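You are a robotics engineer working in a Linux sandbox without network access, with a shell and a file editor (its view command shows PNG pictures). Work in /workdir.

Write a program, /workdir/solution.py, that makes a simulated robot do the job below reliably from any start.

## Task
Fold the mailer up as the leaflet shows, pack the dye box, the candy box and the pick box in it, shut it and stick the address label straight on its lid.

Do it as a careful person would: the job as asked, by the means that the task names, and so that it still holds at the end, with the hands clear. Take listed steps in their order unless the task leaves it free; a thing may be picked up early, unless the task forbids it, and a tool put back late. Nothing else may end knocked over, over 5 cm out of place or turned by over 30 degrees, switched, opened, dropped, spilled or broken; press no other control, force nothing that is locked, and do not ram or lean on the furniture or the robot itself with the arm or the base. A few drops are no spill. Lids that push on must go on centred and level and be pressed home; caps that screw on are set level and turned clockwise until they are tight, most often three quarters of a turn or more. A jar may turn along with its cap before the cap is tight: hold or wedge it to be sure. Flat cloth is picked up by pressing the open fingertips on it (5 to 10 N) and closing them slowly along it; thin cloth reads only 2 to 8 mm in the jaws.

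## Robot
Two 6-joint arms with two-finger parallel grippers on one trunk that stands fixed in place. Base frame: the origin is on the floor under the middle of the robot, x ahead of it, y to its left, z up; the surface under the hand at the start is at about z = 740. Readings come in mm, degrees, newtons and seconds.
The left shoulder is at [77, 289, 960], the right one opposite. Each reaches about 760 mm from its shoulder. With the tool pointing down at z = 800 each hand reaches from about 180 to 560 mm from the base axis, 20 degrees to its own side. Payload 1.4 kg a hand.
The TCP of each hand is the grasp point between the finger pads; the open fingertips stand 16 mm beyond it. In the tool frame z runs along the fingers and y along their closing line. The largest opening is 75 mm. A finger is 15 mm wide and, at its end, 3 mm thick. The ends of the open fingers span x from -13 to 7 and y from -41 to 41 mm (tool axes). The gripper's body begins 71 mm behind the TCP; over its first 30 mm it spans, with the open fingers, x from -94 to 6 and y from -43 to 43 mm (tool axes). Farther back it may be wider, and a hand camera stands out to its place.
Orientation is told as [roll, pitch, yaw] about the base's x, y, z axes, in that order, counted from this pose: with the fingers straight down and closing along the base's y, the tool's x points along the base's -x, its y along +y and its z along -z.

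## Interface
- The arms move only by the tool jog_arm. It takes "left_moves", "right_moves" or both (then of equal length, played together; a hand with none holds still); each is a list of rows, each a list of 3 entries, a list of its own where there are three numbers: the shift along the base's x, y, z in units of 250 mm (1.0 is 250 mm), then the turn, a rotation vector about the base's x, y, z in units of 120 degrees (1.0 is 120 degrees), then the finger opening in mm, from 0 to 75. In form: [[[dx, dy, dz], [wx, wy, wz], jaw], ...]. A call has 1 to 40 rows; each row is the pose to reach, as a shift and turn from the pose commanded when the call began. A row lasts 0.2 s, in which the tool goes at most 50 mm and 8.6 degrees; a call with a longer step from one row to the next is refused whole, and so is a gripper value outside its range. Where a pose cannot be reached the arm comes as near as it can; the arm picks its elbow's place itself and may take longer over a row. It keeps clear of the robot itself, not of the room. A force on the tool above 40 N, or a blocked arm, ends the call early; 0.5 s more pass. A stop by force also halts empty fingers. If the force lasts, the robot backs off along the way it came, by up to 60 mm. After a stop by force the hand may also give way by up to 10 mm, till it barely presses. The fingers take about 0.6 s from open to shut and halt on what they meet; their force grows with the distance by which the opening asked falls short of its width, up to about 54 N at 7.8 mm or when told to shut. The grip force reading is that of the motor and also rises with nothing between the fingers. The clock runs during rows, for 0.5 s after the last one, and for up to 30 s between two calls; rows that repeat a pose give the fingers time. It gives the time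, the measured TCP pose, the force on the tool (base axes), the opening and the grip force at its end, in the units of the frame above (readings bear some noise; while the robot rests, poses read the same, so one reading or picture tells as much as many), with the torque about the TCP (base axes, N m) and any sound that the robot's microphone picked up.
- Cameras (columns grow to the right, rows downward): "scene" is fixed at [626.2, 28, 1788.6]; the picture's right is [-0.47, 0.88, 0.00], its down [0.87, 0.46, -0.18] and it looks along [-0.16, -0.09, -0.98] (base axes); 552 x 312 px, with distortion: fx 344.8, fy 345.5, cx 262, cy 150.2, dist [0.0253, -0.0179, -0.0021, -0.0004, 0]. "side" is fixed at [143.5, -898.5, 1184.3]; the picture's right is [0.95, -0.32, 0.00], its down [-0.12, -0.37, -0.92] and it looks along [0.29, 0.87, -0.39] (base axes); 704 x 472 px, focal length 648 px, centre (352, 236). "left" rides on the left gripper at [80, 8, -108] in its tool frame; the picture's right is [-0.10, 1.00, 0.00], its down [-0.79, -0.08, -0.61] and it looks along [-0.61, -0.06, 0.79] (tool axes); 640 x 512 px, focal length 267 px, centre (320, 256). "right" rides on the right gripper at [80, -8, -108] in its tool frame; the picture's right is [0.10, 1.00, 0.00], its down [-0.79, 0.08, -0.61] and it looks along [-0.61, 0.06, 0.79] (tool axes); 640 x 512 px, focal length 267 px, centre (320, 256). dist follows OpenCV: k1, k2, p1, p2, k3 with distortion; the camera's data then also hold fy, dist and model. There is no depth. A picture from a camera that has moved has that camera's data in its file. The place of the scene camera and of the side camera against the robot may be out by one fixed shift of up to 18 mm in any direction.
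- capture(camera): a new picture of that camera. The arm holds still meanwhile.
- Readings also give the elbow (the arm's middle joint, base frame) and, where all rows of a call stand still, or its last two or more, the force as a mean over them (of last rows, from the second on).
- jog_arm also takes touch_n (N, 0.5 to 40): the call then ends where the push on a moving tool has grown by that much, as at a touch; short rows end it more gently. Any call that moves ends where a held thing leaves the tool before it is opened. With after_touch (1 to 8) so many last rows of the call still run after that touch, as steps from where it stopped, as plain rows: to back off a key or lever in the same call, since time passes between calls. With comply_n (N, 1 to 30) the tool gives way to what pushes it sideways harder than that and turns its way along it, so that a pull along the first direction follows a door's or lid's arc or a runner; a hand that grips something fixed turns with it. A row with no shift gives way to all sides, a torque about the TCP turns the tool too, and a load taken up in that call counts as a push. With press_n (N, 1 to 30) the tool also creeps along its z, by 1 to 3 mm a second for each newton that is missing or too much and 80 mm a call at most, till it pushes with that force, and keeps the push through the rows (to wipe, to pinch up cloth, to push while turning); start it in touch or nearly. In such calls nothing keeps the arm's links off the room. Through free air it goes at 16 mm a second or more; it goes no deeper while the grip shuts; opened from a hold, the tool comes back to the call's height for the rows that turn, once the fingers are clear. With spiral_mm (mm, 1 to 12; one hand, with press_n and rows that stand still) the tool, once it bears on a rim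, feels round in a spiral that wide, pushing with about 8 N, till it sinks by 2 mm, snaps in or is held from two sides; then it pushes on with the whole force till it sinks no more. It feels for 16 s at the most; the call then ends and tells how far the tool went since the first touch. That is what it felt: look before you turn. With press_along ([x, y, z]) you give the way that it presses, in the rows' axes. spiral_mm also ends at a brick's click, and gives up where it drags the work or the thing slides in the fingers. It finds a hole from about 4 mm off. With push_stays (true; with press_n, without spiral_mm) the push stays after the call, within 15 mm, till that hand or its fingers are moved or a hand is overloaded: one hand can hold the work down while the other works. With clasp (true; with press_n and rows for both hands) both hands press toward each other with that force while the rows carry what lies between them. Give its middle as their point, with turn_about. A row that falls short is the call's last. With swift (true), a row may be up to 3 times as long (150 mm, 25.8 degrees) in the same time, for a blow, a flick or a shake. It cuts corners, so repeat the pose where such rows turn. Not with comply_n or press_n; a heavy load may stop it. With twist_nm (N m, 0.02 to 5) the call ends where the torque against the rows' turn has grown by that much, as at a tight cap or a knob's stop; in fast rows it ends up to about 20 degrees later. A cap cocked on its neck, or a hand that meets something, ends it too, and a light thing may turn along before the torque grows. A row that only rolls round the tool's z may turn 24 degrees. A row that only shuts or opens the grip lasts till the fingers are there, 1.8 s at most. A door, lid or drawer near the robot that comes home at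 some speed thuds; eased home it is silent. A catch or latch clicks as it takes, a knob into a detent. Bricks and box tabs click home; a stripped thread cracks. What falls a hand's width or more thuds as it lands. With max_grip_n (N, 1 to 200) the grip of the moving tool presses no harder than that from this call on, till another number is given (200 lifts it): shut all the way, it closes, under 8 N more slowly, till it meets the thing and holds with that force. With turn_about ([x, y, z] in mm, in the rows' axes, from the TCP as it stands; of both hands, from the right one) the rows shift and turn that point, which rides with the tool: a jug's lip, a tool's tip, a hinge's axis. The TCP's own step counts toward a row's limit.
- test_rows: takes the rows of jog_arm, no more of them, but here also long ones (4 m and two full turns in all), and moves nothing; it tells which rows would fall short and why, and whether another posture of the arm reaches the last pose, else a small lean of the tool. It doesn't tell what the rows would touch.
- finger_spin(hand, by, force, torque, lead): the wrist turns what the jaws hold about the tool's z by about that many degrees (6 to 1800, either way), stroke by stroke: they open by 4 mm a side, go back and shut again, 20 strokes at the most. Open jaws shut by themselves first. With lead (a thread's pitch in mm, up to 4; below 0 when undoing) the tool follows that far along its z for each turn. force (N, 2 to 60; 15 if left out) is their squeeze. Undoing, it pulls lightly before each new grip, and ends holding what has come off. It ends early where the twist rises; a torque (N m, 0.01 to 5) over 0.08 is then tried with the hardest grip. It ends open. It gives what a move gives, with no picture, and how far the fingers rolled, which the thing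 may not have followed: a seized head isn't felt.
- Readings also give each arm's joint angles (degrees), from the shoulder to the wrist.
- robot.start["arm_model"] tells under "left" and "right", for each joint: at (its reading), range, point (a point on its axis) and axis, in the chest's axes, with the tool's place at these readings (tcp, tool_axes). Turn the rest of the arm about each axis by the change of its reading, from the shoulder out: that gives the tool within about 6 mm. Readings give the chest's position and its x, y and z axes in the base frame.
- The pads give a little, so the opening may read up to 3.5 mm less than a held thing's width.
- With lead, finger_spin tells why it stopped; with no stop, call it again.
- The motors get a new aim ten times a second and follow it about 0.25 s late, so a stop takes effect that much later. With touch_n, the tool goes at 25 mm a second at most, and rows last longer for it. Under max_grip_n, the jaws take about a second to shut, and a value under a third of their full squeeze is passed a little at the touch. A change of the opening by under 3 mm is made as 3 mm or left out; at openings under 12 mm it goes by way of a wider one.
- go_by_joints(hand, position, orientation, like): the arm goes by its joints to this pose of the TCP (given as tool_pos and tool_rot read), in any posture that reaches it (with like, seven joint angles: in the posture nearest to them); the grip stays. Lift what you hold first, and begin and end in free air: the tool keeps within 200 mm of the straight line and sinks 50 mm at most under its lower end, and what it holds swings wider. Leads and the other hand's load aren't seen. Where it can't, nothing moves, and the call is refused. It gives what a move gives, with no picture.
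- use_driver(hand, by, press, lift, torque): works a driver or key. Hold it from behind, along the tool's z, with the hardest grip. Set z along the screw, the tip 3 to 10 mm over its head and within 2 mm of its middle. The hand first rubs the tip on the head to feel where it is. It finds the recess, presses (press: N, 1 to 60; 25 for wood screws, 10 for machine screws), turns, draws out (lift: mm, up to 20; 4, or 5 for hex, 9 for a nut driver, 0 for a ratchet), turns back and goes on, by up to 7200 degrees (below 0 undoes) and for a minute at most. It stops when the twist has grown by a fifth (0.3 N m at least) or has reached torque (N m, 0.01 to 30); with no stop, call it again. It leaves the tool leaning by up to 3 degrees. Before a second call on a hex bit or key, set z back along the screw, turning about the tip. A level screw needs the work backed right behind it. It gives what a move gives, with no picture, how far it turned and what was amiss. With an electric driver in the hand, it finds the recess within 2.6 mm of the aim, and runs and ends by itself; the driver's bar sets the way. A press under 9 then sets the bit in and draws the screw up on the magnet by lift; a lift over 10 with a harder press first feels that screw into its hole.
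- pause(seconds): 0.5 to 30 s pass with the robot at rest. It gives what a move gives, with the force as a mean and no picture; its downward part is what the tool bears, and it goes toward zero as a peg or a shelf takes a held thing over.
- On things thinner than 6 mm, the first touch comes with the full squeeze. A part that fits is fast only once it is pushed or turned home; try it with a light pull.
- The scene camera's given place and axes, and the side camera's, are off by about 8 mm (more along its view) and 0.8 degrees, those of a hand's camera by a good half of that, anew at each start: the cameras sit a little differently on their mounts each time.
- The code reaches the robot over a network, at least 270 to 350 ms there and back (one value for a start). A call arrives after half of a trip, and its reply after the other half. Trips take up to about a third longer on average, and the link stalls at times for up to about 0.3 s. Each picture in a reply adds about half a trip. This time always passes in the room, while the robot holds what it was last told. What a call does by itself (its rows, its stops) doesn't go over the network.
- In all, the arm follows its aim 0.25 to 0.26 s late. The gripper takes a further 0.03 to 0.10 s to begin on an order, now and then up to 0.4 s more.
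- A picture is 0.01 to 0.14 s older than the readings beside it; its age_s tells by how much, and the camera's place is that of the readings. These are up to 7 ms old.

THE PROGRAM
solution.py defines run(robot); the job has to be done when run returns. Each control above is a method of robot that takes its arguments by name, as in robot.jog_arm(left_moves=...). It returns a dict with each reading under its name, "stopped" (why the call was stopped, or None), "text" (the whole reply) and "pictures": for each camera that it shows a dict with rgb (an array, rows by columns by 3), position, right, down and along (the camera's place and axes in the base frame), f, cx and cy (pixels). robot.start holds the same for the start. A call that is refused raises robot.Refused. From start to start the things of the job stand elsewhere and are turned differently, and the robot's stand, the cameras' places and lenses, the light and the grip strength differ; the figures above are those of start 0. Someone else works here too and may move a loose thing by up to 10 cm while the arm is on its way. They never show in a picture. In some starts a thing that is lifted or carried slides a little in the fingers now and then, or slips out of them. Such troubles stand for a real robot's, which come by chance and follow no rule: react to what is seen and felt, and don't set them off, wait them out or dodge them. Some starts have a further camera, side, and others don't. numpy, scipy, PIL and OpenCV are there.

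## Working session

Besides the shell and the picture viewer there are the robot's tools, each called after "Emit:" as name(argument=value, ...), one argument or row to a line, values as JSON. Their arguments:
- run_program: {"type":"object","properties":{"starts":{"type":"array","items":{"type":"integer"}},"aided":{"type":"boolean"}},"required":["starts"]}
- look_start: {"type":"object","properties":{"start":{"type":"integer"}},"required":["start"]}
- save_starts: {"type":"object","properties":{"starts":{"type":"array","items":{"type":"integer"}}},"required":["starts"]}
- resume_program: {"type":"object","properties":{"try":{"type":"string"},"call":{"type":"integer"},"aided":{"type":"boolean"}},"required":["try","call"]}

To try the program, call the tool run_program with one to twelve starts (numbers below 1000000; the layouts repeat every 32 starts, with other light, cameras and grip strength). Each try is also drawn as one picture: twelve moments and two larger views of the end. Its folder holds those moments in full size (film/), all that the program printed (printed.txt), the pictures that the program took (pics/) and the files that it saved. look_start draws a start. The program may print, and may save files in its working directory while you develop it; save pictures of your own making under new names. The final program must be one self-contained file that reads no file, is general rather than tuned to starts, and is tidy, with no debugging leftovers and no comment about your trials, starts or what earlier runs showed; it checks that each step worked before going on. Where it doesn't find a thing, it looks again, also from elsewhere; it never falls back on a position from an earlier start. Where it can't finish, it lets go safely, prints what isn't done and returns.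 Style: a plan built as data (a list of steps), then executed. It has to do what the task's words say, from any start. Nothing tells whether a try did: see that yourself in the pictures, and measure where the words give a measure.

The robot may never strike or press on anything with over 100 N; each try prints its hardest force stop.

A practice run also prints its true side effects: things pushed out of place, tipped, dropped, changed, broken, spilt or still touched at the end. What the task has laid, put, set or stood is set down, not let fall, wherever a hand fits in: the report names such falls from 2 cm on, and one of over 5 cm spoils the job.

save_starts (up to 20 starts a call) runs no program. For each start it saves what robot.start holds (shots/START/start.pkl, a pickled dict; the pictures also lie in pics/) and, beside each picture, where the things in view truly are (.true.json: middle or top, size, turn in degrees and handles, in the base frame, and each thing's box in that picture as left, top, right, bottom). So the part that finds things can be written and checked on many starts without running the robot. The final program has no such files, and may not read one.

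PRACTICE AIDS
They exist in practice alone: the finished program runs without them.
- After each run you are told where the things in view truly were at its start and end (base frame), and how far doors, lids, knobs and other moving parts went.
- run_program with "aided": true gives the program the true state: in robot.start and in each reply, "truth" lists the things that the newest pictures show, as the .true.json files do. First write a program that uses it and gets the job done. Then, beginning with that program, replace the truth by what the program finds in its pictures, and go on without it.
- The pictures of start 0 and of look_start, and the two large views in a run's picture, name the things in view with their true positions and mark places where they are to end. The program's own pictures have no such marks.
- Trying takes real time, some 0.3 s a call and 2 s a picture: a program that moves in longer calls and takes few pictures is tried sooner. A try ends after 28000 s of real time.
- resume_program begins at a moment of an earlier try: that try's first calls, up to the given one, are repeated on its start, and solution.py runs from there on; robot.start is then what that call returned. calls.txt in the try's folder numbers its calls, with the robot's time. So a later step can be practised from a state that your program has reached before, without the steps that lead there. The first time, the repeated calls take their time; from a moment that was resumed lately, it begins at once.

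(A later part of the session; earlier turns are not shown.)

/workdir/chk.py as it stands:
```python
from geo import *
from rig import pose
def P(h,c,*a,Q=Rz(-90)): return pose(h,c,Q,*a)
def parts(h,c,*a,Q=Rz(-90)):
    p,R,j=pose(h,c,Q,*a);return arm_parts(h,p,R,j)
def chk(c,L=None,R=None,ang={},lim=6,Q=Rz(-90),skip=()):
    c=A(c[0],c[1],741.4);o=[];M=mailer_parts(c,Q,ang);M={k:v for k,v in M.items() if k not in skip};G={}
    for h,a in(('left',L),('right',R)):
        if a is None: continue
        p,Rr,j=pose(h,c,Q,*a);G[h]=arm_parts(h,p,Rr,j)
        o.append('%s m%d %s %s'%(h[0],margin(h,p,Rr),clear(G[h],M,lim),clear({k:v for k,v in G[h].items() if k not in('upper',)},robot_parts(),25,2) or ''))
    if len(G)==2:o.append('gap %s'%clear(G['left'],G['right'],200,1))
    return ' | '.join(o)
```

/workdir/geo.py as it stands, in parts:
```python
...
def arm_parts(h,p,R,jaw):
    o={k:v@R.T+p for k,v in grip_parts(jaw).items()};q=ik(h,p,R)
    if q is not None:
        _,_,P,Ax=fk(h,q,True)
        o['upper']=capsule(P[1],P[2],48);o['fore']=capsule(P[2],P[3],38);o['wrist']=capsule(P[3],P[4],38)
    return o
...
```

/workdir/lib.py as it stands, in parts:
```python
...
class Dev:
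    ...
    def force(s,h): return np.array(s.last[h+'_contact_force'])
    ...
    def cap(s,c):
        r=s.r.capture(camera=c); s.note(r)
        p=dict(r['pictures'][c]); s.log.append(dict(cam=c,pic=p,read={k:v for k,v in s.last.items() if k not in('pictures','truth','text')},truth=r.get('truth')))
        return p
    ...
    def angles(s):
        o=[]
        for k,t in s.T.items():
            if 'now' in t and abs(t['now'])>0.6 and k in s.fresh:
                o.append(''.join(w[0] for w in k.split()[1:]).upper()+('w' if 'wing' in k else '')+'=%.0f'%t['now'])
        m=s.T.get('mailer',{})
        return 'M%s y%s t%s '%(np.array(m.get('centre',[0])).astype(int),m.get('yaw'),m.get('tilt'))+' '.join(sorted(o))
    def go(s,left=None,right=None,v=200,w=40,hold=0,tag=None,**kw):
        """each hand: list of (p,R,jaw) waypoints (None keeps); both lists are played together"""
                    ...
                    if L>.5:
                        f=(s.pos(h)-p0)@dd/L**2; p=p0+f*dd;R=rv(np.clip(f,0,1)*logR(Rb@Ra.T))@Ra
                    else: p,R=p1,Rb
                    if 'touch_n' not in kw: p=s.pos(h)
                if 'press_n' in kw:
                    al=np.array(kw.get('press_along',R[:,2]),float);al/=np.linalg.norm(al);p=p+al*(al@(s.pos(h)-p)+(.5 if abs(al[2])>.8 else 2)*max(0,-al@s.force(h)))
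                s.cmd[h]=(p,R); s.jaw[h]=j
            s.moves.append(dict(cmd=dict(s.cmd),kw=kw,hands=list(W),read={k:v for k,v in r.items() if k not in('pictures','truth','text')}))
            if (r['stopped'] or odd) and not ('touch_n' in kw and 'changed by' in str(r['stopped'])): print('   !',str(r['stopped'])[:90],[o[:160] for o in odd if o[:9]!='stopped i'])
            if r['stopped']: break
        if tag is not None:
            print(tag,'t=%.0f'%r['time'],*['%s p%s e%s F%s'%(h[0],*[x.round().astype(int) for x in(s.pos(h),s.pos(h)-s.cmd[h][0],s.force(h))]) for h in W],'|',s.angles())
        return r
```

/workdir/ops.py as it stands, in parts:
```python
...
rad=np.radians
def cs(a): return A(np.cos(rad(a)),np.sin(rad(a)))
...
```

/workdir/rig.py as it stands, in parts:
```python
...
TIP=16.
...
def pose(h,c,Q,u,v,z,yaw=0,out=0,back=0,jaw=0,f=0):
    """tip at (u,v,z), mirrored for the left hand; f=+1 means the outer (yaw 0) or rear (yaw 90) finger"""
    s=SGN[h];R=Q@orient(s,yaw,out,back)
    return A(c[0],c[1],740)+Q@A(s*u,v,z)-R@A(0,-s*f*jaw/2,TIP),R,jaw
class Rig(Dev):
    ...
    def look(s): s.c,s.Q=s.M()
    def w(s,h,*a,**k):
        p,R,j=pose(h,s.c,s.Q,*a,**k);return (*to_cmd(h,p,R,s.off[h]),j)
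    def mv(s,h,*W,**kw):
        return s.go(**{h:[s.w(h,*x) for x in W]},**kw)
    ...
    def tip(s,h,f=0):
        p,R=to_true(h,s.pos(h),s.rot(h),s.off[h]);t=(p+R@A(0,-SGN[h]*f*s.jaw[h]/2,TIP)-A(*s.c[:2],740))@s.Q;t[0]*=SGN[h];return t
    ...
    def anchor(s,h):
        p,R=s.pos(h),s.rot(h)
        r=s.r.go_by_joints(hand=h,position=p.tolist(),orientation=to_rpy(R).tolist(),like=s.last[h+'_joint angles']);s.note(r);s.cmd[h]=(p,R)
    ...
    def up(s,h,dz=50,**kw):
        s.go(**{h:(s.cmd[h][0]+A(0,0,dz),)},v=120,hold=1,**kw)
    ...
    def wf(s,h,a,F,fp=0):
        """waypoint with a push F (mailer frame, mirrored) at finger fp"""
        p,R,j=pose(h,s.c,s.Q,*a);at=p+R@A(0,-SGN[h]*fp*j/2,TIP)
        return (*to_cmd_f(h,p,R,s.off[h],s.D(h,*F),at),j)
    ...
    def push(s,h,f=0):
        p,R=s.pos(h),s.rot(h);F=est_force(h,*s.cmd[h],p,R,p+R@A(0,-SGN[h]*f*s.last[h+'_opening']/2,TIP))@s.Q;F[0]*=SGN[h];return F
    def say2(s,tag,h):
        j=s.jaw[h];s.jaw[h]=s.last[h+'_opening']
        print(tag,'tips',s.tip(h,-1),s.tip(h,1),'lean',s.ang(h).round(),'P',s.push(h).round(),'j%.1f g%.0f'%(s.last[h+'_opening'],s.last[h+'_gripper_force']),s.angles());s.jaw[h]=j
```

```bash
cd /workdir; cat >> ops.py <<'E'
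def front_stroke(d,h,u,top,out=0,N=20):
    d.mv(h,(u,-134,60,90,out,3,75,-1),(u,-134,12,90,out,3,75,-1),hold=1)
    def W(v0,a,N,j=75,jj=75):
        p,R,_=d.wf(h,(u,v0,2.8,90,out,-a,jj,1),(0,0,-N),1);return p,R,j
    d.go(**{h:[W(-59,-3,0),W(-59,-3,N)]},v=30,hold=1);d.say2('pressed',h)
    d.go(**{h:W(-61,-3,N,60,69)},hold=4,max_grip_n=10);d.say2('squeezed',h)
    d.go(**{h:[W(-61,a,N,60,69) for a in np.linspace(0,top,8)]},w=20,hold=1);d.say2('turned',h)
    d.go(**{h:[W(-61,a,N*.7,60,69) for a in np.linspace(top,top*.4,4)]},w=30,hold=0)
    d.go(**{h:W(-61,top*.4,N*.5,75,75)},hold=2,max_grip_n=200);d.up(h,40);d.say2('free',h)
def front_fork(d,h,u,a0,b=25,depth=22,out=0):
    def P(a,b,jaw=None,lift=0):
        al=rad(max(0,90-a-b));j=depth*np.tan(al)+2.8/np.cos(al)
        E=A(-59,1.4)+69.5*A(-cs(a)[0],cs(a)[1])+(depth-lift)*A(np.sin(rad(b)),-np.cos(rad(b)))-1.4*A(np.cos(rad(b)),np.sin(rad(b)))
        return E,j
    E,j=P(a0,b);e=E-5*cs(b);j=min(75,j+16)
    d.mv(h,(u,e[0]-20,e[1]+60,90,out,b,j,-1),(u,e[0],e[1]+15,90,out,b,j,-1),hold=1);d.mv(h,(u,*e,90,out,b,j,-1),v=40,hold=1);d.say2('around',h)
    def W(a,b):
        E,j=P(a,b);p,R,_=d.w(h,u,*E,90,out,b,j,-1);return p,R,0
    d.go(**{h:W(a0,b)},hold=4,max_grip_n=20);d.say2('fork',h)
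    for a in np.linspace(a0,90-b,4)[1:]:
        d.go(**{h:[W(a-8,b),W(a,b)]},v=30,hold=1);d.say2('fork %d'%a,h)
    d.go(**{h:W(90-b,b)},hold=3,max_grip_n=200);d.say2('firm',h)
    for a in(90,105,120):
        d.go(**{h:[W(a-8,98-a),W(a,90-a)]},v=30,w=20,hold=1);d.say2('twist %d'%a,h)
E
cat > solution.py <<'E'
import sys; sys.path.insert(0,'/workdir')
from ops import *
def run(robot):
    d=Rig(robot);d.cap('side');d.look();h='right';d.anchor(h);d.anchor('left')
    d.mv('left',(230,0,150))
    front_stroke(d,h,75,33,15);d.cap('side');d.look()
    front_stroke(d,h,75,33,15);d.cap('side');d.look()
    front_fork(d,h,75,d.T['mailer front wall']['now'],out=15);d.cap('side')
E
grep -n "" runs/042_start28/calls.txt | tail -5
```

```text
41:41 79.4 s jog_arm
42:42 80.9 s jog_arm
43:43 82.3 s jog_arm
44:44 83.8 s jog_arm
45:45 84.1 s capture
```

Emit:
resume_program(
  try="036_start28",
  call=28,
  aided=true,
)

```text
start 28: the program ran to its end; ended at 108 s after 31 calls; force stops 2, the hardest at 56 N; side effects: none; picture: runs/043_start28/film.png
truly, at the start (base frame, mm): mailer middle [398.0, -48.0, 741.0], turned -91.0 degrees; dye box middle [297.0, 176.0, 748.0], turned -103.0 degrees; mailer inside top [402.0, -48.0, 743.0], turned -91.0 degrees; candy box middle [419.0, 259.0, 748.0], turned -114.0 degrees; pick box middle [312.0, -389.0, 748.0], turned 175.0 degrees; address label middle [557.0, -285.0, 815.0], turned -121.0 degrees; mailer left front ear middle [308.0, 79.0, 741.0], turned to -0.0 degrees (shut 90.0, open 0.0); mailer right front ear middle [303.0, -173.0, 741.0], turned to -0.0 degrees (shut 90.0, open 0.0); mailer right outer wall middle [396.0, -187.0, 741.0], turned to -0.0 degrees (shut 90.0, open 0.0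); mailer right wall top middle [395.0, -225.0, 741.0], turned to 0.0 degrees (shut 90.0, open 0.0); mailer left wall top middle [401.0, 128.0, 741.0], turned to 0.0 degrees (shut 90.0, open 0.0); mailer left outer wall middle [400.0, 90.0, 741.0], turned to -0.0 degrees (shut 90.0, open 0.0); mailer right inner wall middle [395.0, -263.0, 741.0], turned to 0.0 degrees (shut 90.0, open 0.0); mailer left inner wall middle [402.0, 166.0, 741.0], turned to 0.0 degrees (shut 90.0, open 0.0); mailer right back ear middle [489.0, -176.0, 741.0], turned to 0.0 degrees (shut 90.0, open 0.0); mailer front wall middle [304.0, -47.0, 741.0], turned to 0.0 degrees (shut 90.0, open 0.0)
truly, at the end (base frame, mm): mailer middle [446.0, 3.0, 742.0], turned -88.0 degrees; dye box middle [282.0, 263.0, 748.0], turned -91.0 degrees; mailer inside top [449.0, 3.0, 743.0], turned -88.0 degrees; candy box middle [524.0, 276.0, 748.0], turned -3.0 degrees; pick box middle [312.0, -389.0, 748.0], turned 175.0 degrees; address label middle [557.0, -285.0, 815.0], turned -121.0 degrees; mailer right front ear middle [360.0, -126.0, 754.0], turned to 0.0 degrees (shut 90.0, open 0.0); mailer front wall middle [354.0, 0.0, 755.0], turned to 22.5 degrees (shut 90.0, open 0.0); mailer right outer wall middle [451.0, -135.0, 742.0], turned to 0.5 degrees (shut 90.0, open 0.0); mailer right wall top middle [452.0, -173.0, 742.0], turned to -0.1 degrees (shut 90.0, open 0.0); mailer left inner wall middle [437.0, 218.0, 742.0], turned to -0.0 degrees (shut 90.0, open 0.0); mailer right inner wall middle [454.0, -211.0, 742.0], turned to -0.1 degrees (shut 90.0, open 0.0); mailer left wall top middle [439.0, 180.0, 742.0], turned to -0.0 degrees (shut 90.0, open 0.0); mailer left front ear middle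 [351.0, 126.0, 754.0], turned to 0.0 degrees (shut 90.0, open 0.0); fresh egg middle [390.0, 356.0, 772.0], turned -90.0 degrees; mailer left outer wall middle [440.0, 142.0, 742.0], turned to 0.1 degrees (shut 90.0, open 0.0)
truly, parts that move: mailer left front ear turns from 90 (shut) to 0 (open) degrees: -0 at the start, -0 to -0 on the way, 0 at the end; mailer right front ear turns from 90 (shut) to 0 (open) degrees: -0 at the start, -0 to 0.1 on the way, 0 at the end; mailer right outer wall turns from 90 (shut) to 0 (open) degrees: -0 at the start, -0 to 1.3 on the way, 0.5 at the end; mailer right wall top turns from 90 (shut) to 0 (open) degrees: 0 at the start, -0.1 to 0 on the way, -0.1 at the end; mailer left wall top turns from 90 (shut) to 0 (open) degrees: 0 at the start, 0 to 0 on the way, -0 at the end; mailer left outer wall turns from 90 (shut) to 0 (open) degrees: -0 at the start, -0.2 to 0.1 on the way, 0.1 at the end; mailer right inner wall turns from 90 (shut) to 0 (open) degrees: 0 at the start, -0.1 to 0 on the way, -0.1 at the end; mailer left inner wall turns from 90 (shut) to 0 (open) degrees: 0 at the start, 0 to 0 on the way, -0 at the end
pressed tips [  79.3 -140.6   -1.1] [ 80.7 -66.1   0.6] lean [14.  2.] P [ -3.  -1. -24.] j74.5 g0 M[392  -4 741] y-92.0 t0 
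squeezed tips [  78.5 -137.    -1.2] [ 79.6 -68.6   0.3] lean [14.  2.] P [ -3.  -0. -22.] j68.4 g6 M[390  -4 742] y-93.0 t0 
turned tips [  85.7 -120.6   38.1] [ 83.  -65.2   2.1] lean [ 15. -34.] P [ -2.  -1. -17.] j66.1 g8 M[385  -2 741] y-90.0 t0 FW=35
free tips [  79.5 -138.2   53.9] [ 76.7 -65.3  36. ] lean [ 15. -14.] P [2. 1. 7.] j75.1 g0 M[384  -2 742] y-90.0 t0 FW=11
pressed tips [  77.6 -140.9   -0.5] [ 77.4 -66.1   1.4] lean [15.  1.] P [ -3.  -0. -25.] j74.8 g0 M[384  -2 742] y-90.0 t0 FW=11
squeezed tips [  77.3 -137.6   -1.2] [ 77.5 -68.6   0.3] lean [14.  1.] P [ -2.  -0. -21.] j69.0 g8 M[381  -3 742] y-90.0 t0 FW=10
turned tips [  82.1 -119.5   38.3] [ 78.8 -64.5   2.4] lean [ 16. -34.] P [ -1.  -1. -17.] j65.8 g7 M[379  -2 742] y-89.0 t0 FW=42
free tips [  79.8 -136.9   54.4] [ 77.2 -64.   36.7] lean [ 15. -14.] P [1. 0. 6.] j75.1 g0 M[377  -2 742] y-88.0 t0 FW=14
   ! stopped in row 3 (right hand): the force on the tool passed its limit at 56 N (the reading []
around tips [  77.5 -129.     5.5] [ 80.1 -85.3  24.8] lean [15. 25.] P [-3.  5. -5.] j47.8 g0 M[377  -2 742] y-88.0 t0 FW=14
   ! stopped in row 2 (right hand): the force on the tool passed its limit at 50 N (the reading []
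fork tips [  78.2 -128.4    4.8] [ 80.2 -90.3  21.1] lean [15. 24.] P [-5.  9. -8.] j41.5 g0 M[377  -2 742] y-88.0 t0 FW=14
fork 30 tips [  75.6 -116.1   12.2] [ 77.1 -91.5  22.5] lean [15. 24.] P [-2.  0.  8.] j26.7 g0 M[383   0 741] y-88.0 t0 FW=15
fork 47 tips [ 75.1 -93.9  34.3] [ 75.4 -89.1  36.4] lean [15. 25.] P [-3.  4. -3.] j5.2 g39 M[406  -4 744] y-91.0 t1 FW=28 ROW=1
fork 65 tips [ 75.7 -80.5  42.5] [ 76.  -75.8  44.6] lean [15. 25.] P [-3.  2.  1.] j5.2 g20 M[419  -6 745] y-91.0 t3 FW=29
firm tips [ 76.  -79.6  43.5] [ 76.2 -75.7  45.3] lean [15. 25.] P [-3.  3. -1.] j4.3 g53 M[418  -6 743] y-92.0 t2 FW=32
twist 90 tips [ 75.  -53.1  51.8] [ 75.  -48.5  51.8] lean [14.  1.] P [-3.  0. -7.] j4.6 g53 M[433  -1 741] y-91.0 t0 FW=50
twist 105 tips [ 77.7 -47.9  48.5] [ 77.6 -43.1  47.2] lean [ 14. -16.] P [-3.  1. -4.] j4.9 g53 M[441   1 741] y-90.0 t0 FW=44
   ! stopped in row 3 (right hand): the held thing left the tool; the commanded pose is now the []
twist 120 tips [ 77.3 -38.1  44.2] [ 77.3 -38.1  44.2] lean [ 14. -25.] P [-1. -1.  0.] j0.0 g41 M[446   3 742] y-88.0 t0 FW=22
```

```bash
cd /workdir; ls runs/043_start28/film runs/043_start28/pics; python - <<'E'
from chk import *
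print(chk((377,-2),R=(75,-129,5,90,15,25,48,-1),Q=Rz(-88)))
p,R,j=pose('right',(377,-2),Rz(-88),75,-129,5,90,15,25,48,-1);print(p,ik('right',p,R));G=arm_parts('right',p,R,j)
for k in('cam','motor','body','wrist','fore'):print(k,G[k].min(0),G[k].max(0))
E
```

```text
runs/043_start28/film:
00_54s.png
01_63s.png
02_63s.png
03_70s.png
04_77s.png
05_84s.png
06_84s.png
07_92s.png
08_98s.png
09_104s.png
10_104s.png
11_108s.png

runs/043_start28/pics:
039_side.json
039_side.png
040_side.json
040_side.png
053_side.json
053_side.png
063_side.json
063_side.png
077_side.json
077_side.png
r m26 ['f0+1/front 1'] ['body/slab 19']
[266.  -86.3 769. ] [ 57.7  16.9 148.3 -12.  101.8 -37.1]
cam [ 197.4 -228.   826.1] [ 250.5 -187.2  880.6]
motor [ 151.  -127.1  836.6] [256.2 -36.4 973.2]
body [ 185.4 -115.5  795.6] [284.   -8.7 881.3]
wrist [ 140.8 -150.7  901.5] [ 229.4  -53.4 1015. ]
fore [  76.4 -252.6  967.9] [ 211.3  -82.  1236. ]
```

View /workdir/runs/043_start28/film.png

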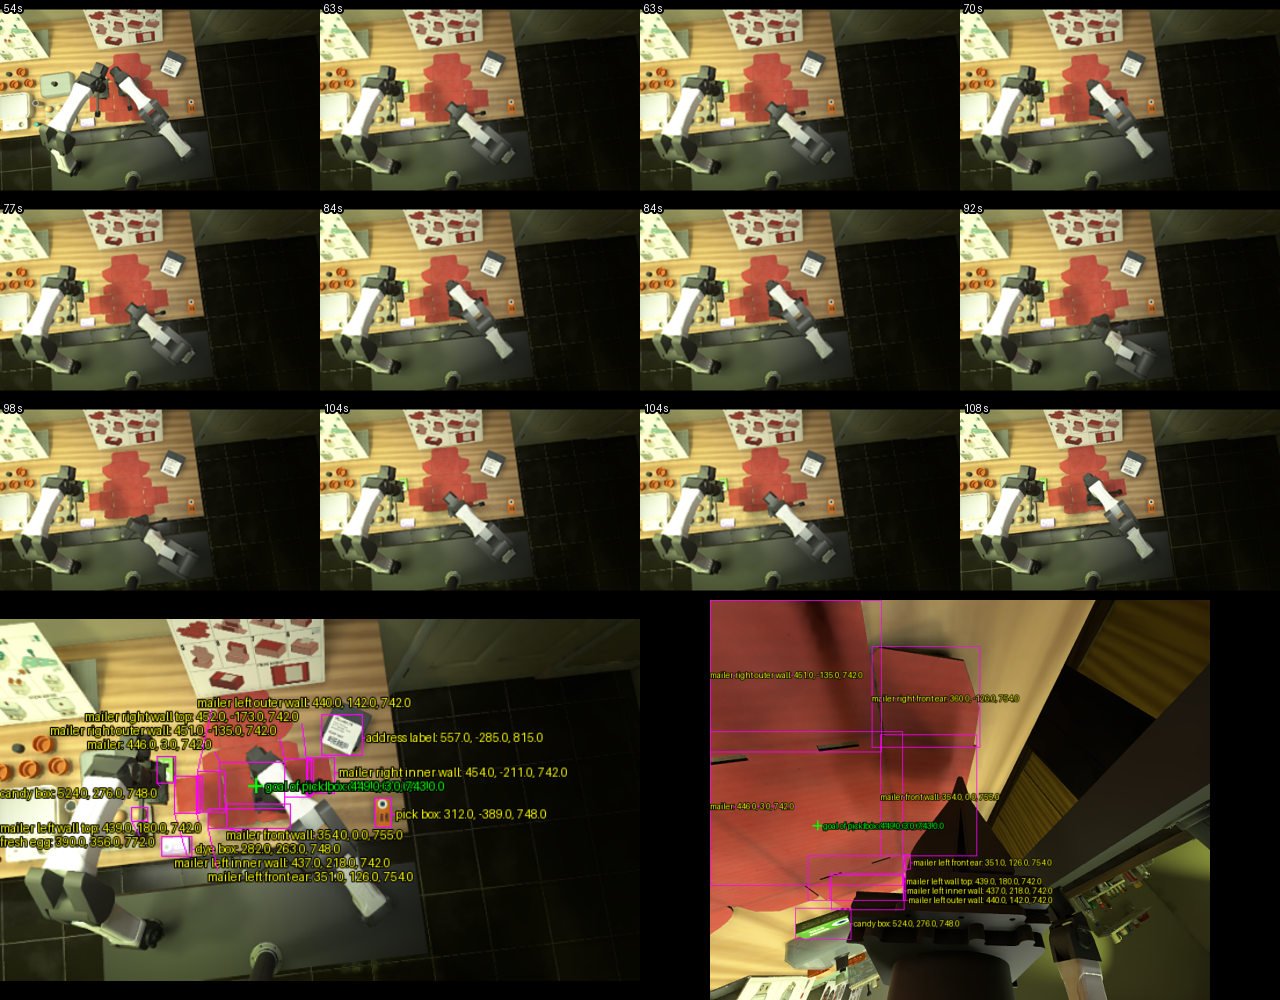

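```bash
cd /workdir; python - <<'E'
import re
s=open('ops.py').read();s=s[:s.index('def front_fork')]
s+='''def front_fork(d,h,u,a0,out=0,b=2,last=-30):
    depth=69.5*cs(a0)[1]
    def P(a,b):
        al=rad(max(0,90-a-b));j=depth*np.tan(al)+2.8/np.cos(al)
        return A(-59,1.4)+69.5*A(-cs(a)[0],cs(a)[1])+depth*A(cs(b)[1],-cs(b)[0])-1.4*cs(b),min(j,69)
    def W(a,b,N=0,jaw=0):
        E,j=P(a,b);p,R,_=d.wf(h,(u,*E,90,out,b,j,-1),(0,0,-N),1);return p,R,jaw
    d.mv(h,(u,-131,70,90,out,b,75,-1),(u,-131,15,90,out,b,75,-1),hold=1)
    d.go(**{h:W(a0,b,8,75)},v=40,hold=1);d.say2('around',h)
    d.go(**{h:W(a0,b,8)},hold=4,max_grip_n=30);d.say2('fork',h)
    a1=a0
    for a in np.linspace(a0,90-b,5)[1:]:
        d.go(**{h:[W(x,b,3) for x in np.linspace(a1,a,4)[1:]]},v=30,hold=1);d.say2('fork %d'%a,h);a1=a
    d.go(**{h:W(90-b,b,3)},hold=3,max_grip_n=200);d.say2('firm',h)
    for a in(105,90-last):
        d.go(**{h:[W(a-8,98-a,3),W(a,90-a,3)]},v=30,w=20,hold=1);d.say2('twist %d'%a,h)
'''
open('ops.py','w').write(s)
E
cat > solution.py <<'E'
import sys; sys.path.insert(0,'/workdir')
from ops import *
def run(robot):
    d=Rig(robot);d.cap('side');d.look();h='right';d.anchor(h);d.anchor('left')
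    d.mv('left',(230,0,150))
    front_stroke(d,h,75,40,25);d.cap('side');d.look()
    front_stroke(d,h,75,42,25);d.cap('side');d.look()
    front_fork(d,h,75,d.T['mailer front wall']['now'],out=25,last=-40);d.cap('side')
E
```

```text
(no output)
```

Emit:
resume_program(
  try="036_start28",
  call=28,
  aided=true,
)

```text
start 28: the program ran to its end; ended at 119 s after 31 calls; force stops 2, the hardest at 44 N; side effects: none; picture: runs/044_start28/film.png
truly, at the start (base frame, mm): mailer middle [398.0, -48.0, 741.0], turned -91.0 degrees; dye box middle [297.0, 176.0, 748.0], turned -103.0 degrees; mailer inside top [402.0, -48.0, 743.0], turned -91.0 degrees; candy box middle [419.0, 259.0, 748.0], turned -114.0 degrees; pick box middle [312.0, -389.0, 748.0], turned 175.0 degrees; address label middle [557.0, -285.0, 815.0], turned -121.0 degrees; mailer left front ear middle [308.0, 79.0, 741.0], turned to -0.0 degrees (shut 90.0, open 0.0); mailer right front ear middle [303.0, -173.0, 741.0], turned to -0.0 degrees (shut 90.0, open 0.0); mailer right outer wall middle [396.0, -187.0, 741.0], turned to -0.0 degrees (shut 90.0, open 0.0); mailer right wall top middle [395.0, -225.0, 741.0], turned to 0.0 degrees (shut 90.0, open 0.0); mailer left wall top middle [401.0, 128.0, 741.0], turned to 0.0 degrees (shut 90.0, open 0.0); mailer left outer wall middle [400.0, 90.0, 741.0], turned to -0.0 degrees (shut 90.0, open 0.0); mailer right inner wall middle [395.0, -263.0, 741.0], turned to 0.0 degrees (shut 90.0, open 0.0); mailer left inner wall middle [402.0, 166.0, 741.0], turned to 0.0 degrees (shut 90.0, open 0.0); mailer right back ear middle [489.0, -176.0, 741.0], turned to 0.0 degrees (shut 90.0, open 0.0); mailer front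 wall middle [304.0, -47.0, 741.0], turned to 0.0 degrees (shut 90.0, open 0.0)
truly, at the end (base frame, mm): mailer middle [387.0, -6.0, 742.0], turned -94.0 degrees; dye box middle [284.0, 262.0, 748.0], turned -90.0 degrees; mailer inside top [391.0, -6.0, 743.0], turned -94.0 degrees; candy box middle [512.0, 267.0, 748.0], turned -1.0 degrees; pick box middle [312.0, -389.0, 748.0], turned 175.0 degrees; address label middle [557.0, -285.0, 815.0], turned -121.0 degrees; mailer right outer wall middle [377.0, -144.0, 742.0], turned to 0.2 degrees (shut 90.0, open 0.0); mailer right wall top middle [374.0, -182.0, 742.0], turned to -0.0 degrees (shut 90.0, open 0.0); mailer right back ear middle [471.0, -139.0, 742.0], turned to 0.0 degrees (shut 90.0, open 0.0); mailer right front ear middle [286.0, -125.0, 742.0], turned to 0.3 degrees (shut 90.0, open 0.0); mailer back wall middle [481.0, -13.0, 742.0], turned to -0.3 degrees (shut 90.0, open 0.0); mailer front wall middle [294.0, 1.0, 742.0], turned to 0.6 degrees (shut 90.0, open 0.0); mailer right inner wall middle [372.0, -220.0, 742.0], turned to -0.0 degrees (shut 90.0, open 0.0); mailer left inner wall middle [403.0, 208.0, 742.0], turned to -0.0 degrees (shut 90.0, open 0.0); mailer left wall top middle [400.0, 170.0, 742.0], turned to -0.0 degrees (shut 90.0, open 0.0); fresh egg middle [390.0, 356.0, 772.0], turned -90.0 degrees
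truly, parts that move: mailer left front ear turns from 90 (shut) to 0 (open) degrees: -0 at the start, -0 to -0 on the way, -0 at the end; mailer right front ear turns from 90 (shut) to 0 (open) degrees: -0 at the start, -0 to 0.3 on the way, 0.3 at the end; mailer right outer wall turns from 90 (shut) to 0 (open) degrees: -0 at the start, -0 to 0.2 on the way, 0.2 at the end; mailer right wall top turns from 90 (shut) to 0 (open) degrees: 0 at the start, 0 to 0 on the way, -0 at the end; mailer left wall top turns from 90 (shut) to 0 (open) degrees: 0 at the start, 0 to 0 on the way, -0 at the end; mailer left outer wall turns from 90 (shut) to 0 (open) degrees: -0 at the start, -0 to 0.1 on the way, 0 at the end; mailer right inner wall turns from 90 (shut) to 0 (open) degrees: 0 at the start, 0 to 0 on the way, -0 at the end; mailer left inner wall turns from 90 (shut) to 0 (open) degrees: 0 at the start, 0 to 0 on the way, -0 at the end
pressed tips [  79.9 -141.1   -1.5] [ 81.5 -66.3  -0.1] lean [24.  2.] P [ -5.  -0. -26.] j74.8 g0 M[392  -4 741] y-92.0 t0 
   ! stopped in row 3 (right hand): the force on the tool passed its limit at 40 N (the reading []
squeezed tips [  76.9 -135.1    2.6] [ 78.6 -64.4   4.7] lean [25.  2.] P [11. -9. 11.] j70.8 g6 M[391  -4 742] y-93.0 t0 
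turned tips [  91.7 -114.2   37. ] [ 82.7 -65.9   1. ] lean [ 30. -40.] P [ 5. -2. -6.] j60.9 g0 M[389  -3 742] y-92.0 t0 
free tips [  85.8 -137.8   51.4] [ 80.9 -64.9  34. ] lean [ 27. -15.] P [15. -3. 24.] j75.1 g0 M[389  -3 742] y-92.0 t0 
   ! stopped in row 4 (right hand): the force on the tool passed its limit at 44 N (the reading []
pressed tips [  75.9 -138.6    4.2] [ 75.9 -64.    9.4] lean [28.  4.] P [10. -6.  8.] j74.8 g0 M[389  -3 742] y-92.0 t0 
squeezed tips [  80.2 -139.9   -0.4] [ 80.8 -78.1   1.3] lean [27.  2.] P [  2.  -3. -28.] j61.8 g7 M[386  -3 742] y-92.0 t0 
turned tips [  94.5 -117.    42. ] [ 85.4 -72.3   3.4] lean [ 31. -45.] P [ 3.  2. -9.] j59.7 g0 M[386  -4 742] y-92.0 t0 
free tips [  87.3 -135.4   56.8] [ 82.1 -63.3  37.7] lean [ 27. -17.] P [ 9. -3.  9.] j74.8 g0 M[387  -4 742] y-92.0 t0 
around tips [  82.9 -141.     2.9] [ 82.1 -66.6   5.2] lean [27.  1.] P [ -3.   0. -25.] j74.5 g0 M[387  -4 742] y-92.0 t0 
fork tips [  80.8 -130.5    3.6] [ 80.1 -80.    4.9] lean [27.  1.] P [ -2.   0. -24.] j50.5 g27 M[388  -5 742] y-94.0 t0 FW=1
fork 22 tips [  78.1 -122.1   26.4] [  78.1 -122.1   26.4] lean [27.  3.] P [ 8. -4.  4.] j0.0 g34 M[387  -6 742] y-94.0 t0 
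fork 44 tips [  78.9 -110.    48.2] [  78.9 -110.    48.2] lean [27.  3.] P [ 7. -5.  3.] j0.0 g40 M[387  -6 742] y-94.0 t0 
fork 66 tips [ 78.9 -87.7  63.7] [ 78.9 -87.7  63.7] lean [27.  4.] P [ 6. -5.  1.] j0.0 g41 M[387  -6 742] y-94.0 t0 
fork 88 tips [ 78.7 -62.   69.4] [ 78.7 -62.   69.4] lean [27.  4.] P [ 6. -5.  1.] j0.0 g41 M[387  -6 742] y-94.0 t0 
firm tips [ 78.8 -62.1  69.4] [ 78.8 -62.1  69.4] lean [27.  4.] P [ 6. -5.  1.] j0.0 g41 M[387  -6 742] y-94.0 t0 
twist 105 tips [ 80.3 -39.7  65.6] [ 80.3 -39.7  65.6] lean [ 27. -14.] P [ 6. -5.  4.] j0.0 g41 M[387  -6 742] y-94.0 t0 
twist 130 tips [ 78.5 -11.3  50.4] [ 78.5 -11.3  50.4] lean [ 31. -40.] P [ 5. -7.  4.] j0.0 g41 M[387  -6 742] y-94.0 t0
```

```bash
cd /workdir; sed -i "s/'P',s.push(h).round(),/'P',s.push(h).round(),'F',s.force(h).round(),/" rig.py; sed -i "s/str(r\['stopped'\])\[:90\]/str(r['stopped'])[:400]/" lib.py
cat > solution.py <<'E'
import sys; sys.path.insert(0,'/workdir')
from ops import *
def run(robot):
    d=Rig(robot);d.cap('side');d.look();h='right';d.anchor(h);d.anchor('left')
    d.mv('left',(230,0,150))
    for out in(0,25):
        d.mv(h,(75,-134,60,90,out,3,75,-1),(75,-134,12,90,out,3,75,-1),hold=1);d.say2('free',h)
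        for N in(0,5,10,15,20):
            p,R,_=d.wf(h,(75,-59,2.8,90,out,3,75,1),(0,0,-N),1);r=d.go(right=(p,R,75),v=30,hold=1);d.say2('N%d'%N,h)
            if r['stopped']: print(r['text']);return
        d.up(h)
E
```

```text
(no output)
```

Emit:
resume_program(
  try="036_start28",
  call=28,
  aided=true,
)

```text
start 28: the program ran to its end; ended at 82 s after 18 calls; force stops 0; side effects: none; picture: runs/045_start28/film.png
truly, at the start (base frame, mm): mailer middle [398.0, -48.0, 741.0], turned -91.0 degrees; dye box middle [297.0, 176.0, 748.0], turned -103.0 degrees; mailer inside top [402.0, -48.0, 743.0], turned -91.0 degrees; candy box middle [419.0, 259.0, 748.0], turned -114.0 degrees; pick box middle [312.0, -389.0, 748.0], turned 175.0 degrees; address label middle [557.0, -285.0, 815.0], turned -121.0 degrees; mailer left front ear middle [308.0, 79.0, 741.0], turned to -0.0 degrees (shut 90.0, open 0.0); mailer right front ear middle [303.0, -173.0, 741.0], turned to -0.0 degrees (shut 90.0, open 0.0); mailer right outer wall middle [396.0, -187.0, 741.0], turned to -0.0 degrees (shut 90.0, open 0.0); mailer right wall top middle [395.0, -225.0, 741.0], turned to 0.0 degrees (shut 90.0, open 0.0); mailer left wall top middle [401.0, 128.0, 741.0], turned to 0.0 degrees (shut 90.0, open 0.0); mailer left outer wall middle [400.0, 90.0, 741.0], turned to -0.0 degrees (shut 90.0, open 0.0); mailer right inner wall middle [395.0, -263.0, 741.0], turned to 0.0 degrees (shut 90.0, open 0.0); mailer left inner wall middle [402.0, 166.0, 741.0], turned to 0.0 degrees (shut 90.0, open 0.0); mailer right back ear middle [489.0, -176.0, 741.0], turned to 0.0 degrees (shut 90.0, open 0.0); mailer front wall middle [304.0, -47.0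, 741.0], turned to 0.0 degrees (shut 90.0, open 0.0)
truly, at the end (base frame, mm): mailer middle [391.0, -4.0, 742.0], turned -92.0 degrees; dye box middle [284.0, 262.0, 748.0], turned -90.0 degrees; mailer inside top [395.0, -5.0, 743.0], turned -92.0 degrees; candy box middle [512.0, 267.0, 748.0], turned -1.0 degrees; pick box middle [312.0, -389.0, 748.0], turned 175.0 degrees; address label middle [557.0, -285.0, 815.0], turned -121.0 degrees; mailer right front ear middle [293.0, -127.0, 742.0], turned to 0.0 degrees (shut 90.0, open 0.0); mailer front wall middle [298.0, -1.0, 742.0], turned to 0.0 degrees (shut 90.0, open 0.0); mailer right outer wall middle [385.0, -143.0, 742.0], turned to 0.0 degrees (shut 90.0, open 0.0); mailer right wall top middle [384.0, -181.0, 742.0], turned to 0.0 degrees (shut 90.0, open 0.0); mailer left inner wall middle [400.0, 210.0, 742.0], turned to -0.0 degrees (shut 90.0, open 0.0); mailer right inner wall middle [382.0, -219.0, 742.0], turned to 0.0 degrees (shut 90.0, open 0.0); mailer left wall top middle [399.0, 172.0, 742.0], turned to -0.0 degrees (shut 90.0, open 0.0); mailer left outer wall middle [397.0, 134.0, 742.0], turned to 0.0 degrees (shut 90.0, open 0.0); fresh egg middle [390.0, 356.0, 772.0], turned -90.0 degrees; fresh egg middle [318.0, 356.0, 772.0], turned -90.0 degrees
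truly, parts that move: mailer left front ear turns from 90 (shut) to 0 (open) degrees: -0 at the start, -0 to -0 on the way, 0 at the end; mailer right front ear turns from 90 (shut) to 0 (open) degrees: -0 at the start, -0 to -0 on the way, 0 at the end; mailer right outer wall turns from 90 (shut) to 0 (open) degrees: -0 at the start, -0 to -0 on the way, 0 at the end; mailer right wall top turns from 90 (shut) to 0 (open) degrees: 0 at the start, 0 to 0 on the way, 0 at the end; mailer left wall top turns from 90 (shut) to 0 (open) degrees: 0 at the start, 0 to 0 on the way, -0 at the end; mailer left outer wall turns from 90 (shut) to 0 (open) degrees: -0 at the start, -0 to -0 on the way, 0 at the end; mailer right inner wall turns from 90 (shut) to 0 (open) degrees: 0 at the start, 0 to 0 on the way, 0 at the end; mailer left inner wall turns from 90 (shut) to 0 (open) degrees: 0 at the start, 0 to 0 on the way, -0 at the end
free tips [  75.1 -136.8   13.1] [ 76.1 -61.8  16.3] lean [-0.  2.] P [-0.  2. -3.] F [-2.  1.  1.] j75.1 g0 M[392  -4 741] y-92.0 t0 
N0 tips [  74.9 -136.     0.9] [ 75.7 -60.9   4.1] lean [0. 2.] P [ 0.  2. -6.] F [-0. -0.  4.] j75.1 g0 M[392  -4 741] y-92.0 t0 
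N5 tips [  74.3 -137.2    0.3] [ 75.  -62.4   3.3] lean [0. 2.] P [ -0.   1. -10.] F [ 2.  3. 12.] j74.8 g0 M[392  -4 741] y-92.0 t0 
N10 tips [  74.  -138.4   -0.1] [ 74.6 -63.6   2.6] lean [0. 2.] P [ -0.   1. -14.] F [ 3.  2. 14.] j74.8 g0 M[392  -4 741] y-92.0 t0 
N15 tips [  74.  -138.7   -0.3] [ 74.3 -64.2   2. ] lean [0. 2.] P [ -0.  -0. -18.] F [ 4.  2. 18.] j74.5 g0 M[392  -4 742] y-92.0 t0 
N20 tips [  73.8 -139.1   -0.6] [ 74.1 -64.6   1.4] lean [0. 2.] P [ -1.  -1. -22.] F [ 2. -0. 22.] j74.5 g0 M[392  -4 741] y-92.0 t0 
free tips [  76.9 -135.3   12.3] [ 78.4 -60.3  16. ] lean [24.  3.] P [-3.  1. -5.] F [-0.  0.  2.] j75.1 g0 M[392  -4 742] y-92.0 t0 
N0 tips [  76.2 -136.5    2.5] [ 77.5 -61.8   5.1] lean [24.  2.] P [ -8.   5. -21.] F [-1. -4. 20.] j74.8 g0 M[392  -4 742] y-92.0 t0 
N5 tips [  76.2 -137.2    2. ] [ 77.6 -62.5   4.6] lean [25.  2.] P [ -7.   4. -24.] F [ 2. -5. 29.] j74.8 g0 M[392  -4 742] y-92.0 t0 
N10 tips [  77.6 -138.8   -0.1] [ 78.9 -64.1   1.9] lean [25.  2.] P [ -5.   2. -20.] F [ 1. -6. 30.] j74.8 g0 M[392  -4 742] y-92.0 t0 
N15 tips [  78.1 -139.7   -0.8] [ 79.4 -64.9   1. ] lean [24.  2.] P [ -4.   1. -22.] F [ 1. -7. 31.] j74.8 g0 M[392  -4 742] y-92.0 t0 
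N20 tips [  79.2 -141.8   -1.7] [ 80.5 -67.   -0.3] lean [24.  2.] P [ -3.  -0. -24.] F [ 1. -7. 33.] j74.8 g0 M[392  -4 742] y-92.0 t0
```

```bash
cd /workdir; python - <<'E'
s=open('rig.py').read()
s=s.replace("return A(c[0],c[1],740)+Q@A(s*u,v,z)-R@A(0,-s*f*jaw/2,TIP),R,jaw","return A(c[0],c[1],740+6*abs(R[2,0])*(z<6))+Q@A(s*u,v,z)-R@A(0,-s*f*jaw/2,TIP),R,jaw")
s=s.replace("740+6*abs(R[2,0])*(z<6)","740+6*abs(R[2,0])")
s+='''    def settle(s,h,W,N):
        """lower onto something until the push is about N; W(dz) is the waypoint"""
        dz=3.
        for k in range(4):
            s.go(**{h:W(dz)},v=30,hold=1);P=-s.push(h)[2]-3
            if abs(P-N)<3: break
            dz+=np.clip((P-N)/4,-3,3)
        return dz
'''
open('rig.py','w').write(s)
s=open('ops.py').read();s=s[:s.index('def front_stroke')]
s+='''def front_stroke(d,h,u,top,out=0,N=14):
    d.mv(h,(u,-133,60,90,out,2,75,-1),(u,-133,12,90,out,2,75,-1),hold=1)
    def W(v0,a,N,j=75,jj=75,dz=0):
        p,R,_=d.wf(h,(u,v0,2.8+dz,90,out,-a,jj,1),(0,0,-N),1);return p,R,j
    dz=d.settle(h,lambda dz:W(-58,-2,N,dz=dz),N);d.say2('pressed %.1f'%dz,h)
    d.go(**{h:W(-60,-2,N,60,69,dz)},hold=4,max_grip_n=10);d.say2('squeezed',h)
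    d.go(**{h:[W(-60,a,N,60,69,dz) for a in np.linspace(0,top,8)]},w=20,hold=1);d.say2('turned',h)
    d.go(**{h:[W(-60,a,N*.7,60,69,dz) for a in np.linspace(top,top*.4,4)]},w=30,hold=0)
    d.go(**{h:W(-60,top*.4,N*.5,75,75,dz)},hold=2,max_grip_n=200);d.up(h,40);d.say2('free',h)
def front_fork(d,h,u,a0,out=0,b=2,last=-30):
    depth=69.5*cs(a0)[1]
    def P(a,b):
        al=rad(max(0,90-a-b));j=depth*np.tan(al)+2.8/np.cos(al)
        return A(-59,1.4)+69.5*A(-cs(a)[0],cs(a)[1])+depth*A(cs(b)[1],-cs(b)[0])-1.4*cs(b),min(j,69)
    def W(a,b,N=0,jaw=0,dz=0):
        E,j=P(a,b);p,R,_=d.wf(h,(u,E[0],E[1]+dz,90,out,b,j,-1),(0,0,-N),1);return p,R,jaw
    d.mv(h,(u,-131,70,90,out,b,75,-1),(u,-131,15,90,out,b,75,-1),hold=1)
    dz=d.settle(h,lambda dz:W(a0,b,6,75,dz),6);d.say2('around',h)
    d.go(**{h:W(a0,b,6,0,dz)},hold=4,max_grip_n=30);d.say2('fork',h)
    a1=a0
    for a in np.linspace(a0,90-b,5)[1:]:
        d.go(**{h:[W(x,b,3) for x in np.linspace(a1,a,4)[1:]]},v=30,hold=1);d.say2('fork %d'%a,h);a1=a
    d.go(**{h:W(90-b,b,3)},hold=3,max_grip_n=200);d.say2('firm',h)
    for a in(105,90-last):
        d.go(**{h:[W(a-8,98-a,3),W(a,90-a,3)]},v=30,w=20,hold=1);d.say2('twist %d'%a,h)
'''
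open('ops.py','w').write(s)
E
cat > solution.py <<'E'
import sys; sys.path.insert(0,'/workdir')
from ops import *
def run(robot):
    d=Rig(robot);d.cap('side');d.look();h='right';d.anchor(h);d.anchor('left')
    d.mv('left',(230,0,150))
    front_stroke(d,h,75,40,25);d.cap('side');d.look()
    front_stroke(d,h,75,42,25);d.cap('side');d.look()
    front_fork(d,h,75,d.T['mailer front wall']['now'],out=25,last=-40);d.cap('side')
E
```

```text
(no output)
```

Emit:
resume_program(
  try="036_start28",
  call=28,
  aided=true,
)

```text
start 28: the program ran to its end; ended at 117 s after 31 calls; force stops 0; side effects: none; picture: runs/046_start28/film.png
truly, at the start (base frame, mm): mailer middle [398.0, -48.0, 741.0], turned -91.0 degrees; dye box middle [297.0, 176.0, 748.0], turned -103.0 degrees; mailer inside top [402.0, -48.0, 743.0], turned -91.0 degrees; candy box middle [419.0, 259.0, 748.0], turned -114.0 degrees; pick box middle [312.0, -389.0, 748.0], turned 175.0 degrees; address label middle [557.0, -285.0, 815.0], turned -121.0 degrees; mailer left front ear middle [308.0, 79.0, 741.0], turned to -0.0 degrees (shut 90.0, open 0.0); mailer right front ear middle [303.0, -173.0, 741.0], turned to -0.0 degrees (shut 90.0, open 0.0); mailer right outer wall middle [396.0, -187.0, 741.0], turned to -0.0 degrees (shut 90.0, open 0.0); mailer right wall top middle [395.0, -225.0, 741.0], turned to 0.0 degrees (shut 90.0, open 0.0); mailer left wall top middle [401.0, 128.0, 741.0], turned to 0.0 degrees (shut 90.0, open 0.0); mailer left outer wall middle [400.0, 90.0, 741.0], turned to -0.0 degrees (shut 90.0, open 0.0); mailer right inner wall middle [395.0, -263.0, 741.0], turned to 0.0 degrees (shut 90.0, open 0.0); mailer left inner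 wall middle [402.0, 166.0, 741.0], turned to 0.0 degrees (shut 90.0, open 0.0); mailer right back ear middle [489.0, -176.0, 741.0], turned to 0.0 degrees (shut 90.0, open 0.0); mailer front wall middle [304.0, -47.0, 741.0], turned to 0.0 degrees (shut 90.0, open 0.0)
truly, at the end (base frame, mm): mailer middle [399.0, -2.0, 742.0], turned -92.0 degrees; dye box middle [284.0, 262.0, 748.0], turned -90.0 degrees; mailer inside top [403.0, -2.0, 743.0], turned -92.0 degrees; candy box middle [512.0, 267.0, 748.0], turned -1.0 degrees; pick box middle [312.0, -389.0, 748.0], turned 175.0 degrees; address label middle [557.0, -285.0, 815.0], turned -121.0 degrees; mailer right outer wall middle [395.0, -141.0, 742.0], turned to 0.1 degrees (shut 90.0, open 0.0); mailer right wall top middle [394.0, -179.0, 742.0], turned to -0.0 degrees (shut 90.0, open 0.0); mailer right front ear middle [303.0, -125.0, 742.0], turned to 1.3 degrees (shut 90.0, open 0.0); mailer right back ear middle [488.0, -131.0, 742.0], turned to 0.1 degrees (shut 90.0, open 0.0); mailer front wall middle [305.0, 1.0, 742.0], turned to -0.0 degrees (shut 90.0, open 0.0); mailer right inner wall middle [393.0, -217.0, 742.0], turned to 0.0 degrees (shut 90.0, open 0.0); mailer back wall middle [493.0, -5.0, 742.0], turned to -0.0 degrees (shut 90.0, open 0.0); mailer left inner wall middle [406.0, 212.0, 742.0], turned to 0.1 degrees (shut 90.0, open 0.0); mailer left wall top middle [405.0, 175.0, 742.0], turned to 0.1 degrees (shut 90.0, open 0.0); mailer left outer wall middle [403.0, 136.0, 742.0], turned to 0.0 degrees (shut 90.0, open 0.0)
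truly, parts that move: mailer left front ear turns from 90 (shut) to 0 (open) degrees: -0 at the start, -0 to -0 on the way, -0 at the end; mailer right front ear turns from 90 (shut) to 0 (open) degrees: -0 at the start, -0 to 1.3 on the way, 1.3 at the end; mailer right outer wall turns from 90 (shut) to 0 (open) degrees: -0 at the start, -0 to 0.1 on the way, 0.1 at the end; mailer right wall top turns from 90 (shut) to 0 (open) degrees: 0 at the start, 0 to 0 on the way, -0 at the end; mailer left wall top turns from 90 (shut) to 0 (open) degrees: 0 at the start, 0 to 0.1 on the way, 0.1 at the end; mailer left outer wall turns from 90 (shut) to 0 (open) degrees: -0 at the start, -0 to -0 on the way, 0 at the end; mailer right inner wall turns from 90 (shut) to 0 (open) degrees: 0 at the start, 0 to 0 on the way, 0 at the end; mailer left inner wall turns from 90 (shut) to 0 (open) degrees: 0 at the start, 0 to 0.1 on the way, 0.1 at the end
pressed 3.0 tips [  83.  -140.7    4.2] [ 84.7 -65.9   4.5] lean [23.  1.] P [ -5.   1. -19.] F [-4. -2. 20.] j74.8 g0 M[392  -4 741] y-92.0 t0 
squeezed tips [  82.4 -130.3    3.3] [ 84.1 -67.1   4.4] lean [23.  2.] P [ -3.  -1. -13.] F [-5. -4. 18.] j63.2 g8 M[391  -4 742] y-92.0 t0 
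turned tips [  95.1 -113.4   43.2] [ 87.6 -66.2   4.6] lean [ 26. -42.] P [-2.  2. -7.] F [-5. -2.  5.] j61.5 g0 M[392  -4 742] y-92.0 t0 
free tips [  82.3 -134.3   63.1] [ 78.  -62.4  42.9] lean [ 25. -17.] P [3. 1. 7.] F [ 1. -0. -2.] j74.8 g0 M[391  -3 742] y-93.0 t0 
pressed 3.0 tips [  80.3 -141.6    4.6] [ 81.2 -67.4   4.6] lean [24.  0.] P [ -3.   1. -16.] F [-5. -4. 21.] j74.2 g0 M[391  -3 742] y-93.0 t0 
squeezed tips [  80.1 -129.9    3.6] [ 81.2 -68.4   4.6] lean [24.  1.] P [ -1.  -1. -11.] F [-4. -3. 16.] j61.5 g13 M[391  -3 742] y-93.0 t0 
turned tips [  94.2 -109.1   42.7] [ 86.  -64.8   4.8] lean [ 26. -43.] P [-2.  2. -6.] F [-5. -2.  5.] j58.9 g0 M[392  -3 742] y-93.0 t0 
free tips [  83.  -133.3   64.3] [ 79.1 -61.8  42.7] lean [ 25. -18.] P [3. 1. 6.] F [ 0.  1. -2.] j74.8 g0 M[392  -3 742] y-93.0 t0 
around tips [  80.1 -138.9    5.9] [ 80.4 -64.1   6.8] lean [24.  1.] P [-3.  1. -9.] F [ 0. -0.  2.] j74.8 g0 M[392  -3 742] y-93.0 t0 
fork tips [  78.4 -102.5    6.5] [  78.4 -102.5    6.5] lean [24.  1.] P [-3.  2. -8.] F [-2. -2.  2.] j0.0 g8 M[400  -2 742] y-92.0 t0 RFE=1
fork 22 tips [  76.3 -122.7   26.8] [  76.3 -122.7   26.8] lean [25.  2.] P [ 4. -2. 11.] F [ 0. -0. -3.] j0.0 g8 M[399  -2 742] y-92.0 t0 RFE=1
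fork 44 tips [  77.4 -110.8   48.3] [  77.4 -110.8   48.3] lean [25.  2.] P [ 4. -2. 10.] F [-1.  1. -2.] j0.0 g8 M[399  -2 742] y-92.0 t0 RFE=1
fork 66 tips [ 77.2 -87.4  65.6] [ 77.2 -87.4  65.6] lean [24.  3.] P [ 1. -1.  2.] F [-4. -1.  1.] j0.0 g9 M[399  -2 742] y-92.0 t0 RFE=1
fork 88 tips [ 76.8 -61.1  71.4] [ 76.8 -61.1  71.4] lean [25.  3.] P [ 1. -2.  2.] F [-3. -1.  0.] j0.0 g8 M[399  -2 742] y-92.0 t0 RFE=1
firm tips [ 76.8 -61.   71.5] [ 76.8 -61.   71.5] lean [25.  3.] P [ 1. -1.  2.] F [-3. -1.  1.] j0.0 g8 M[399  -2 742] y-92.0 t0 RFE=1
twist 105 tips [ 78.  -38.4  68. ] [ 78.  -38.4  68. ] lean [ 25. -15.] P [ 1. -1.  1.] F [-3. -2.  0.] j0.0 g8 M[399  -2 742] y-92.0 t0 RFE=1
twist 130 tips [ 76.9 -11.7  51.6] [ 76.9 -11.7  51.6] lean [ 28. -40.] P [ 2. -3.  5.] F [-1.  0.  1.] j0.0 g8 M[399  -2 742] y-92.0 t0 RFE=1
```

```bash
cd /workdir; cat > solution.py <<'E'
import sys; sys.path.insert(0,'/workdir')
from ops import *
def trial(d,h,u,out,b,N,g):
    d.mv(h,(u,-131,30,90,out,b,75,-1),(u,-131,12,90,out,b,75,-1),hold=1)
    def W(v0,b,N,fp,j=75,jj=75,dz=0):
        p,R,_=d.wf(h,(u,v0,2.8+dz,90,out,b,jj,1),(0,0,-N),fp);return p,R,j
    dz=d.settle(h,lambda dz:W(-55,b,N,0,dz=dz-1),N)-1;d.jaw[h]=75;t0=d.tip(h,-1),d.tip(h,1);P=d.push(h)[2];F=d.force(h)[2]
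    d.go(**{h:W(-57,b,N,0,60,70,dz)},hold=5,max_grip_n=g);j1=d.last[h+'_opening'];g1=d.last[h+'_gripper_force']
    d.go(**{h:[W(-57,b,N,1,60,70,dz),W(-57,-10,N*.8,1,60,70,dz)]},w=15,hold=1,max_grip_n=11)
    print('out%d b%.1f dz%.1f'%(out,b,dz),t0[0][1:],t0[1][1:],'P%.0f F%.0f j%.1f g%.0f -> j%.1f g%.0f'%(P,F,j1,g1,d.last[h+'_opening'],d.last[h+'_gripper_force']),d.angles())
    d.go(**{h:W(-57,0,5,1,75,75,dz)},hold=2,max_grip_n=200);d.up(h,25);d.cap('side');d.look()
def run(robot):
    d=Rig(robot);d.cap('side');d.look();h='right';d.anchor(h);d.anchor('left')
    d.mv('left',(230,0,150));d.mv(h,(75,-131,80,90))
    for out in(0,25):
        for b in(-1.5,0,1.5,3,4.5,6,7.5): trial(d,h,75,out,b,20,7)
E
```

```text
(no output)
```

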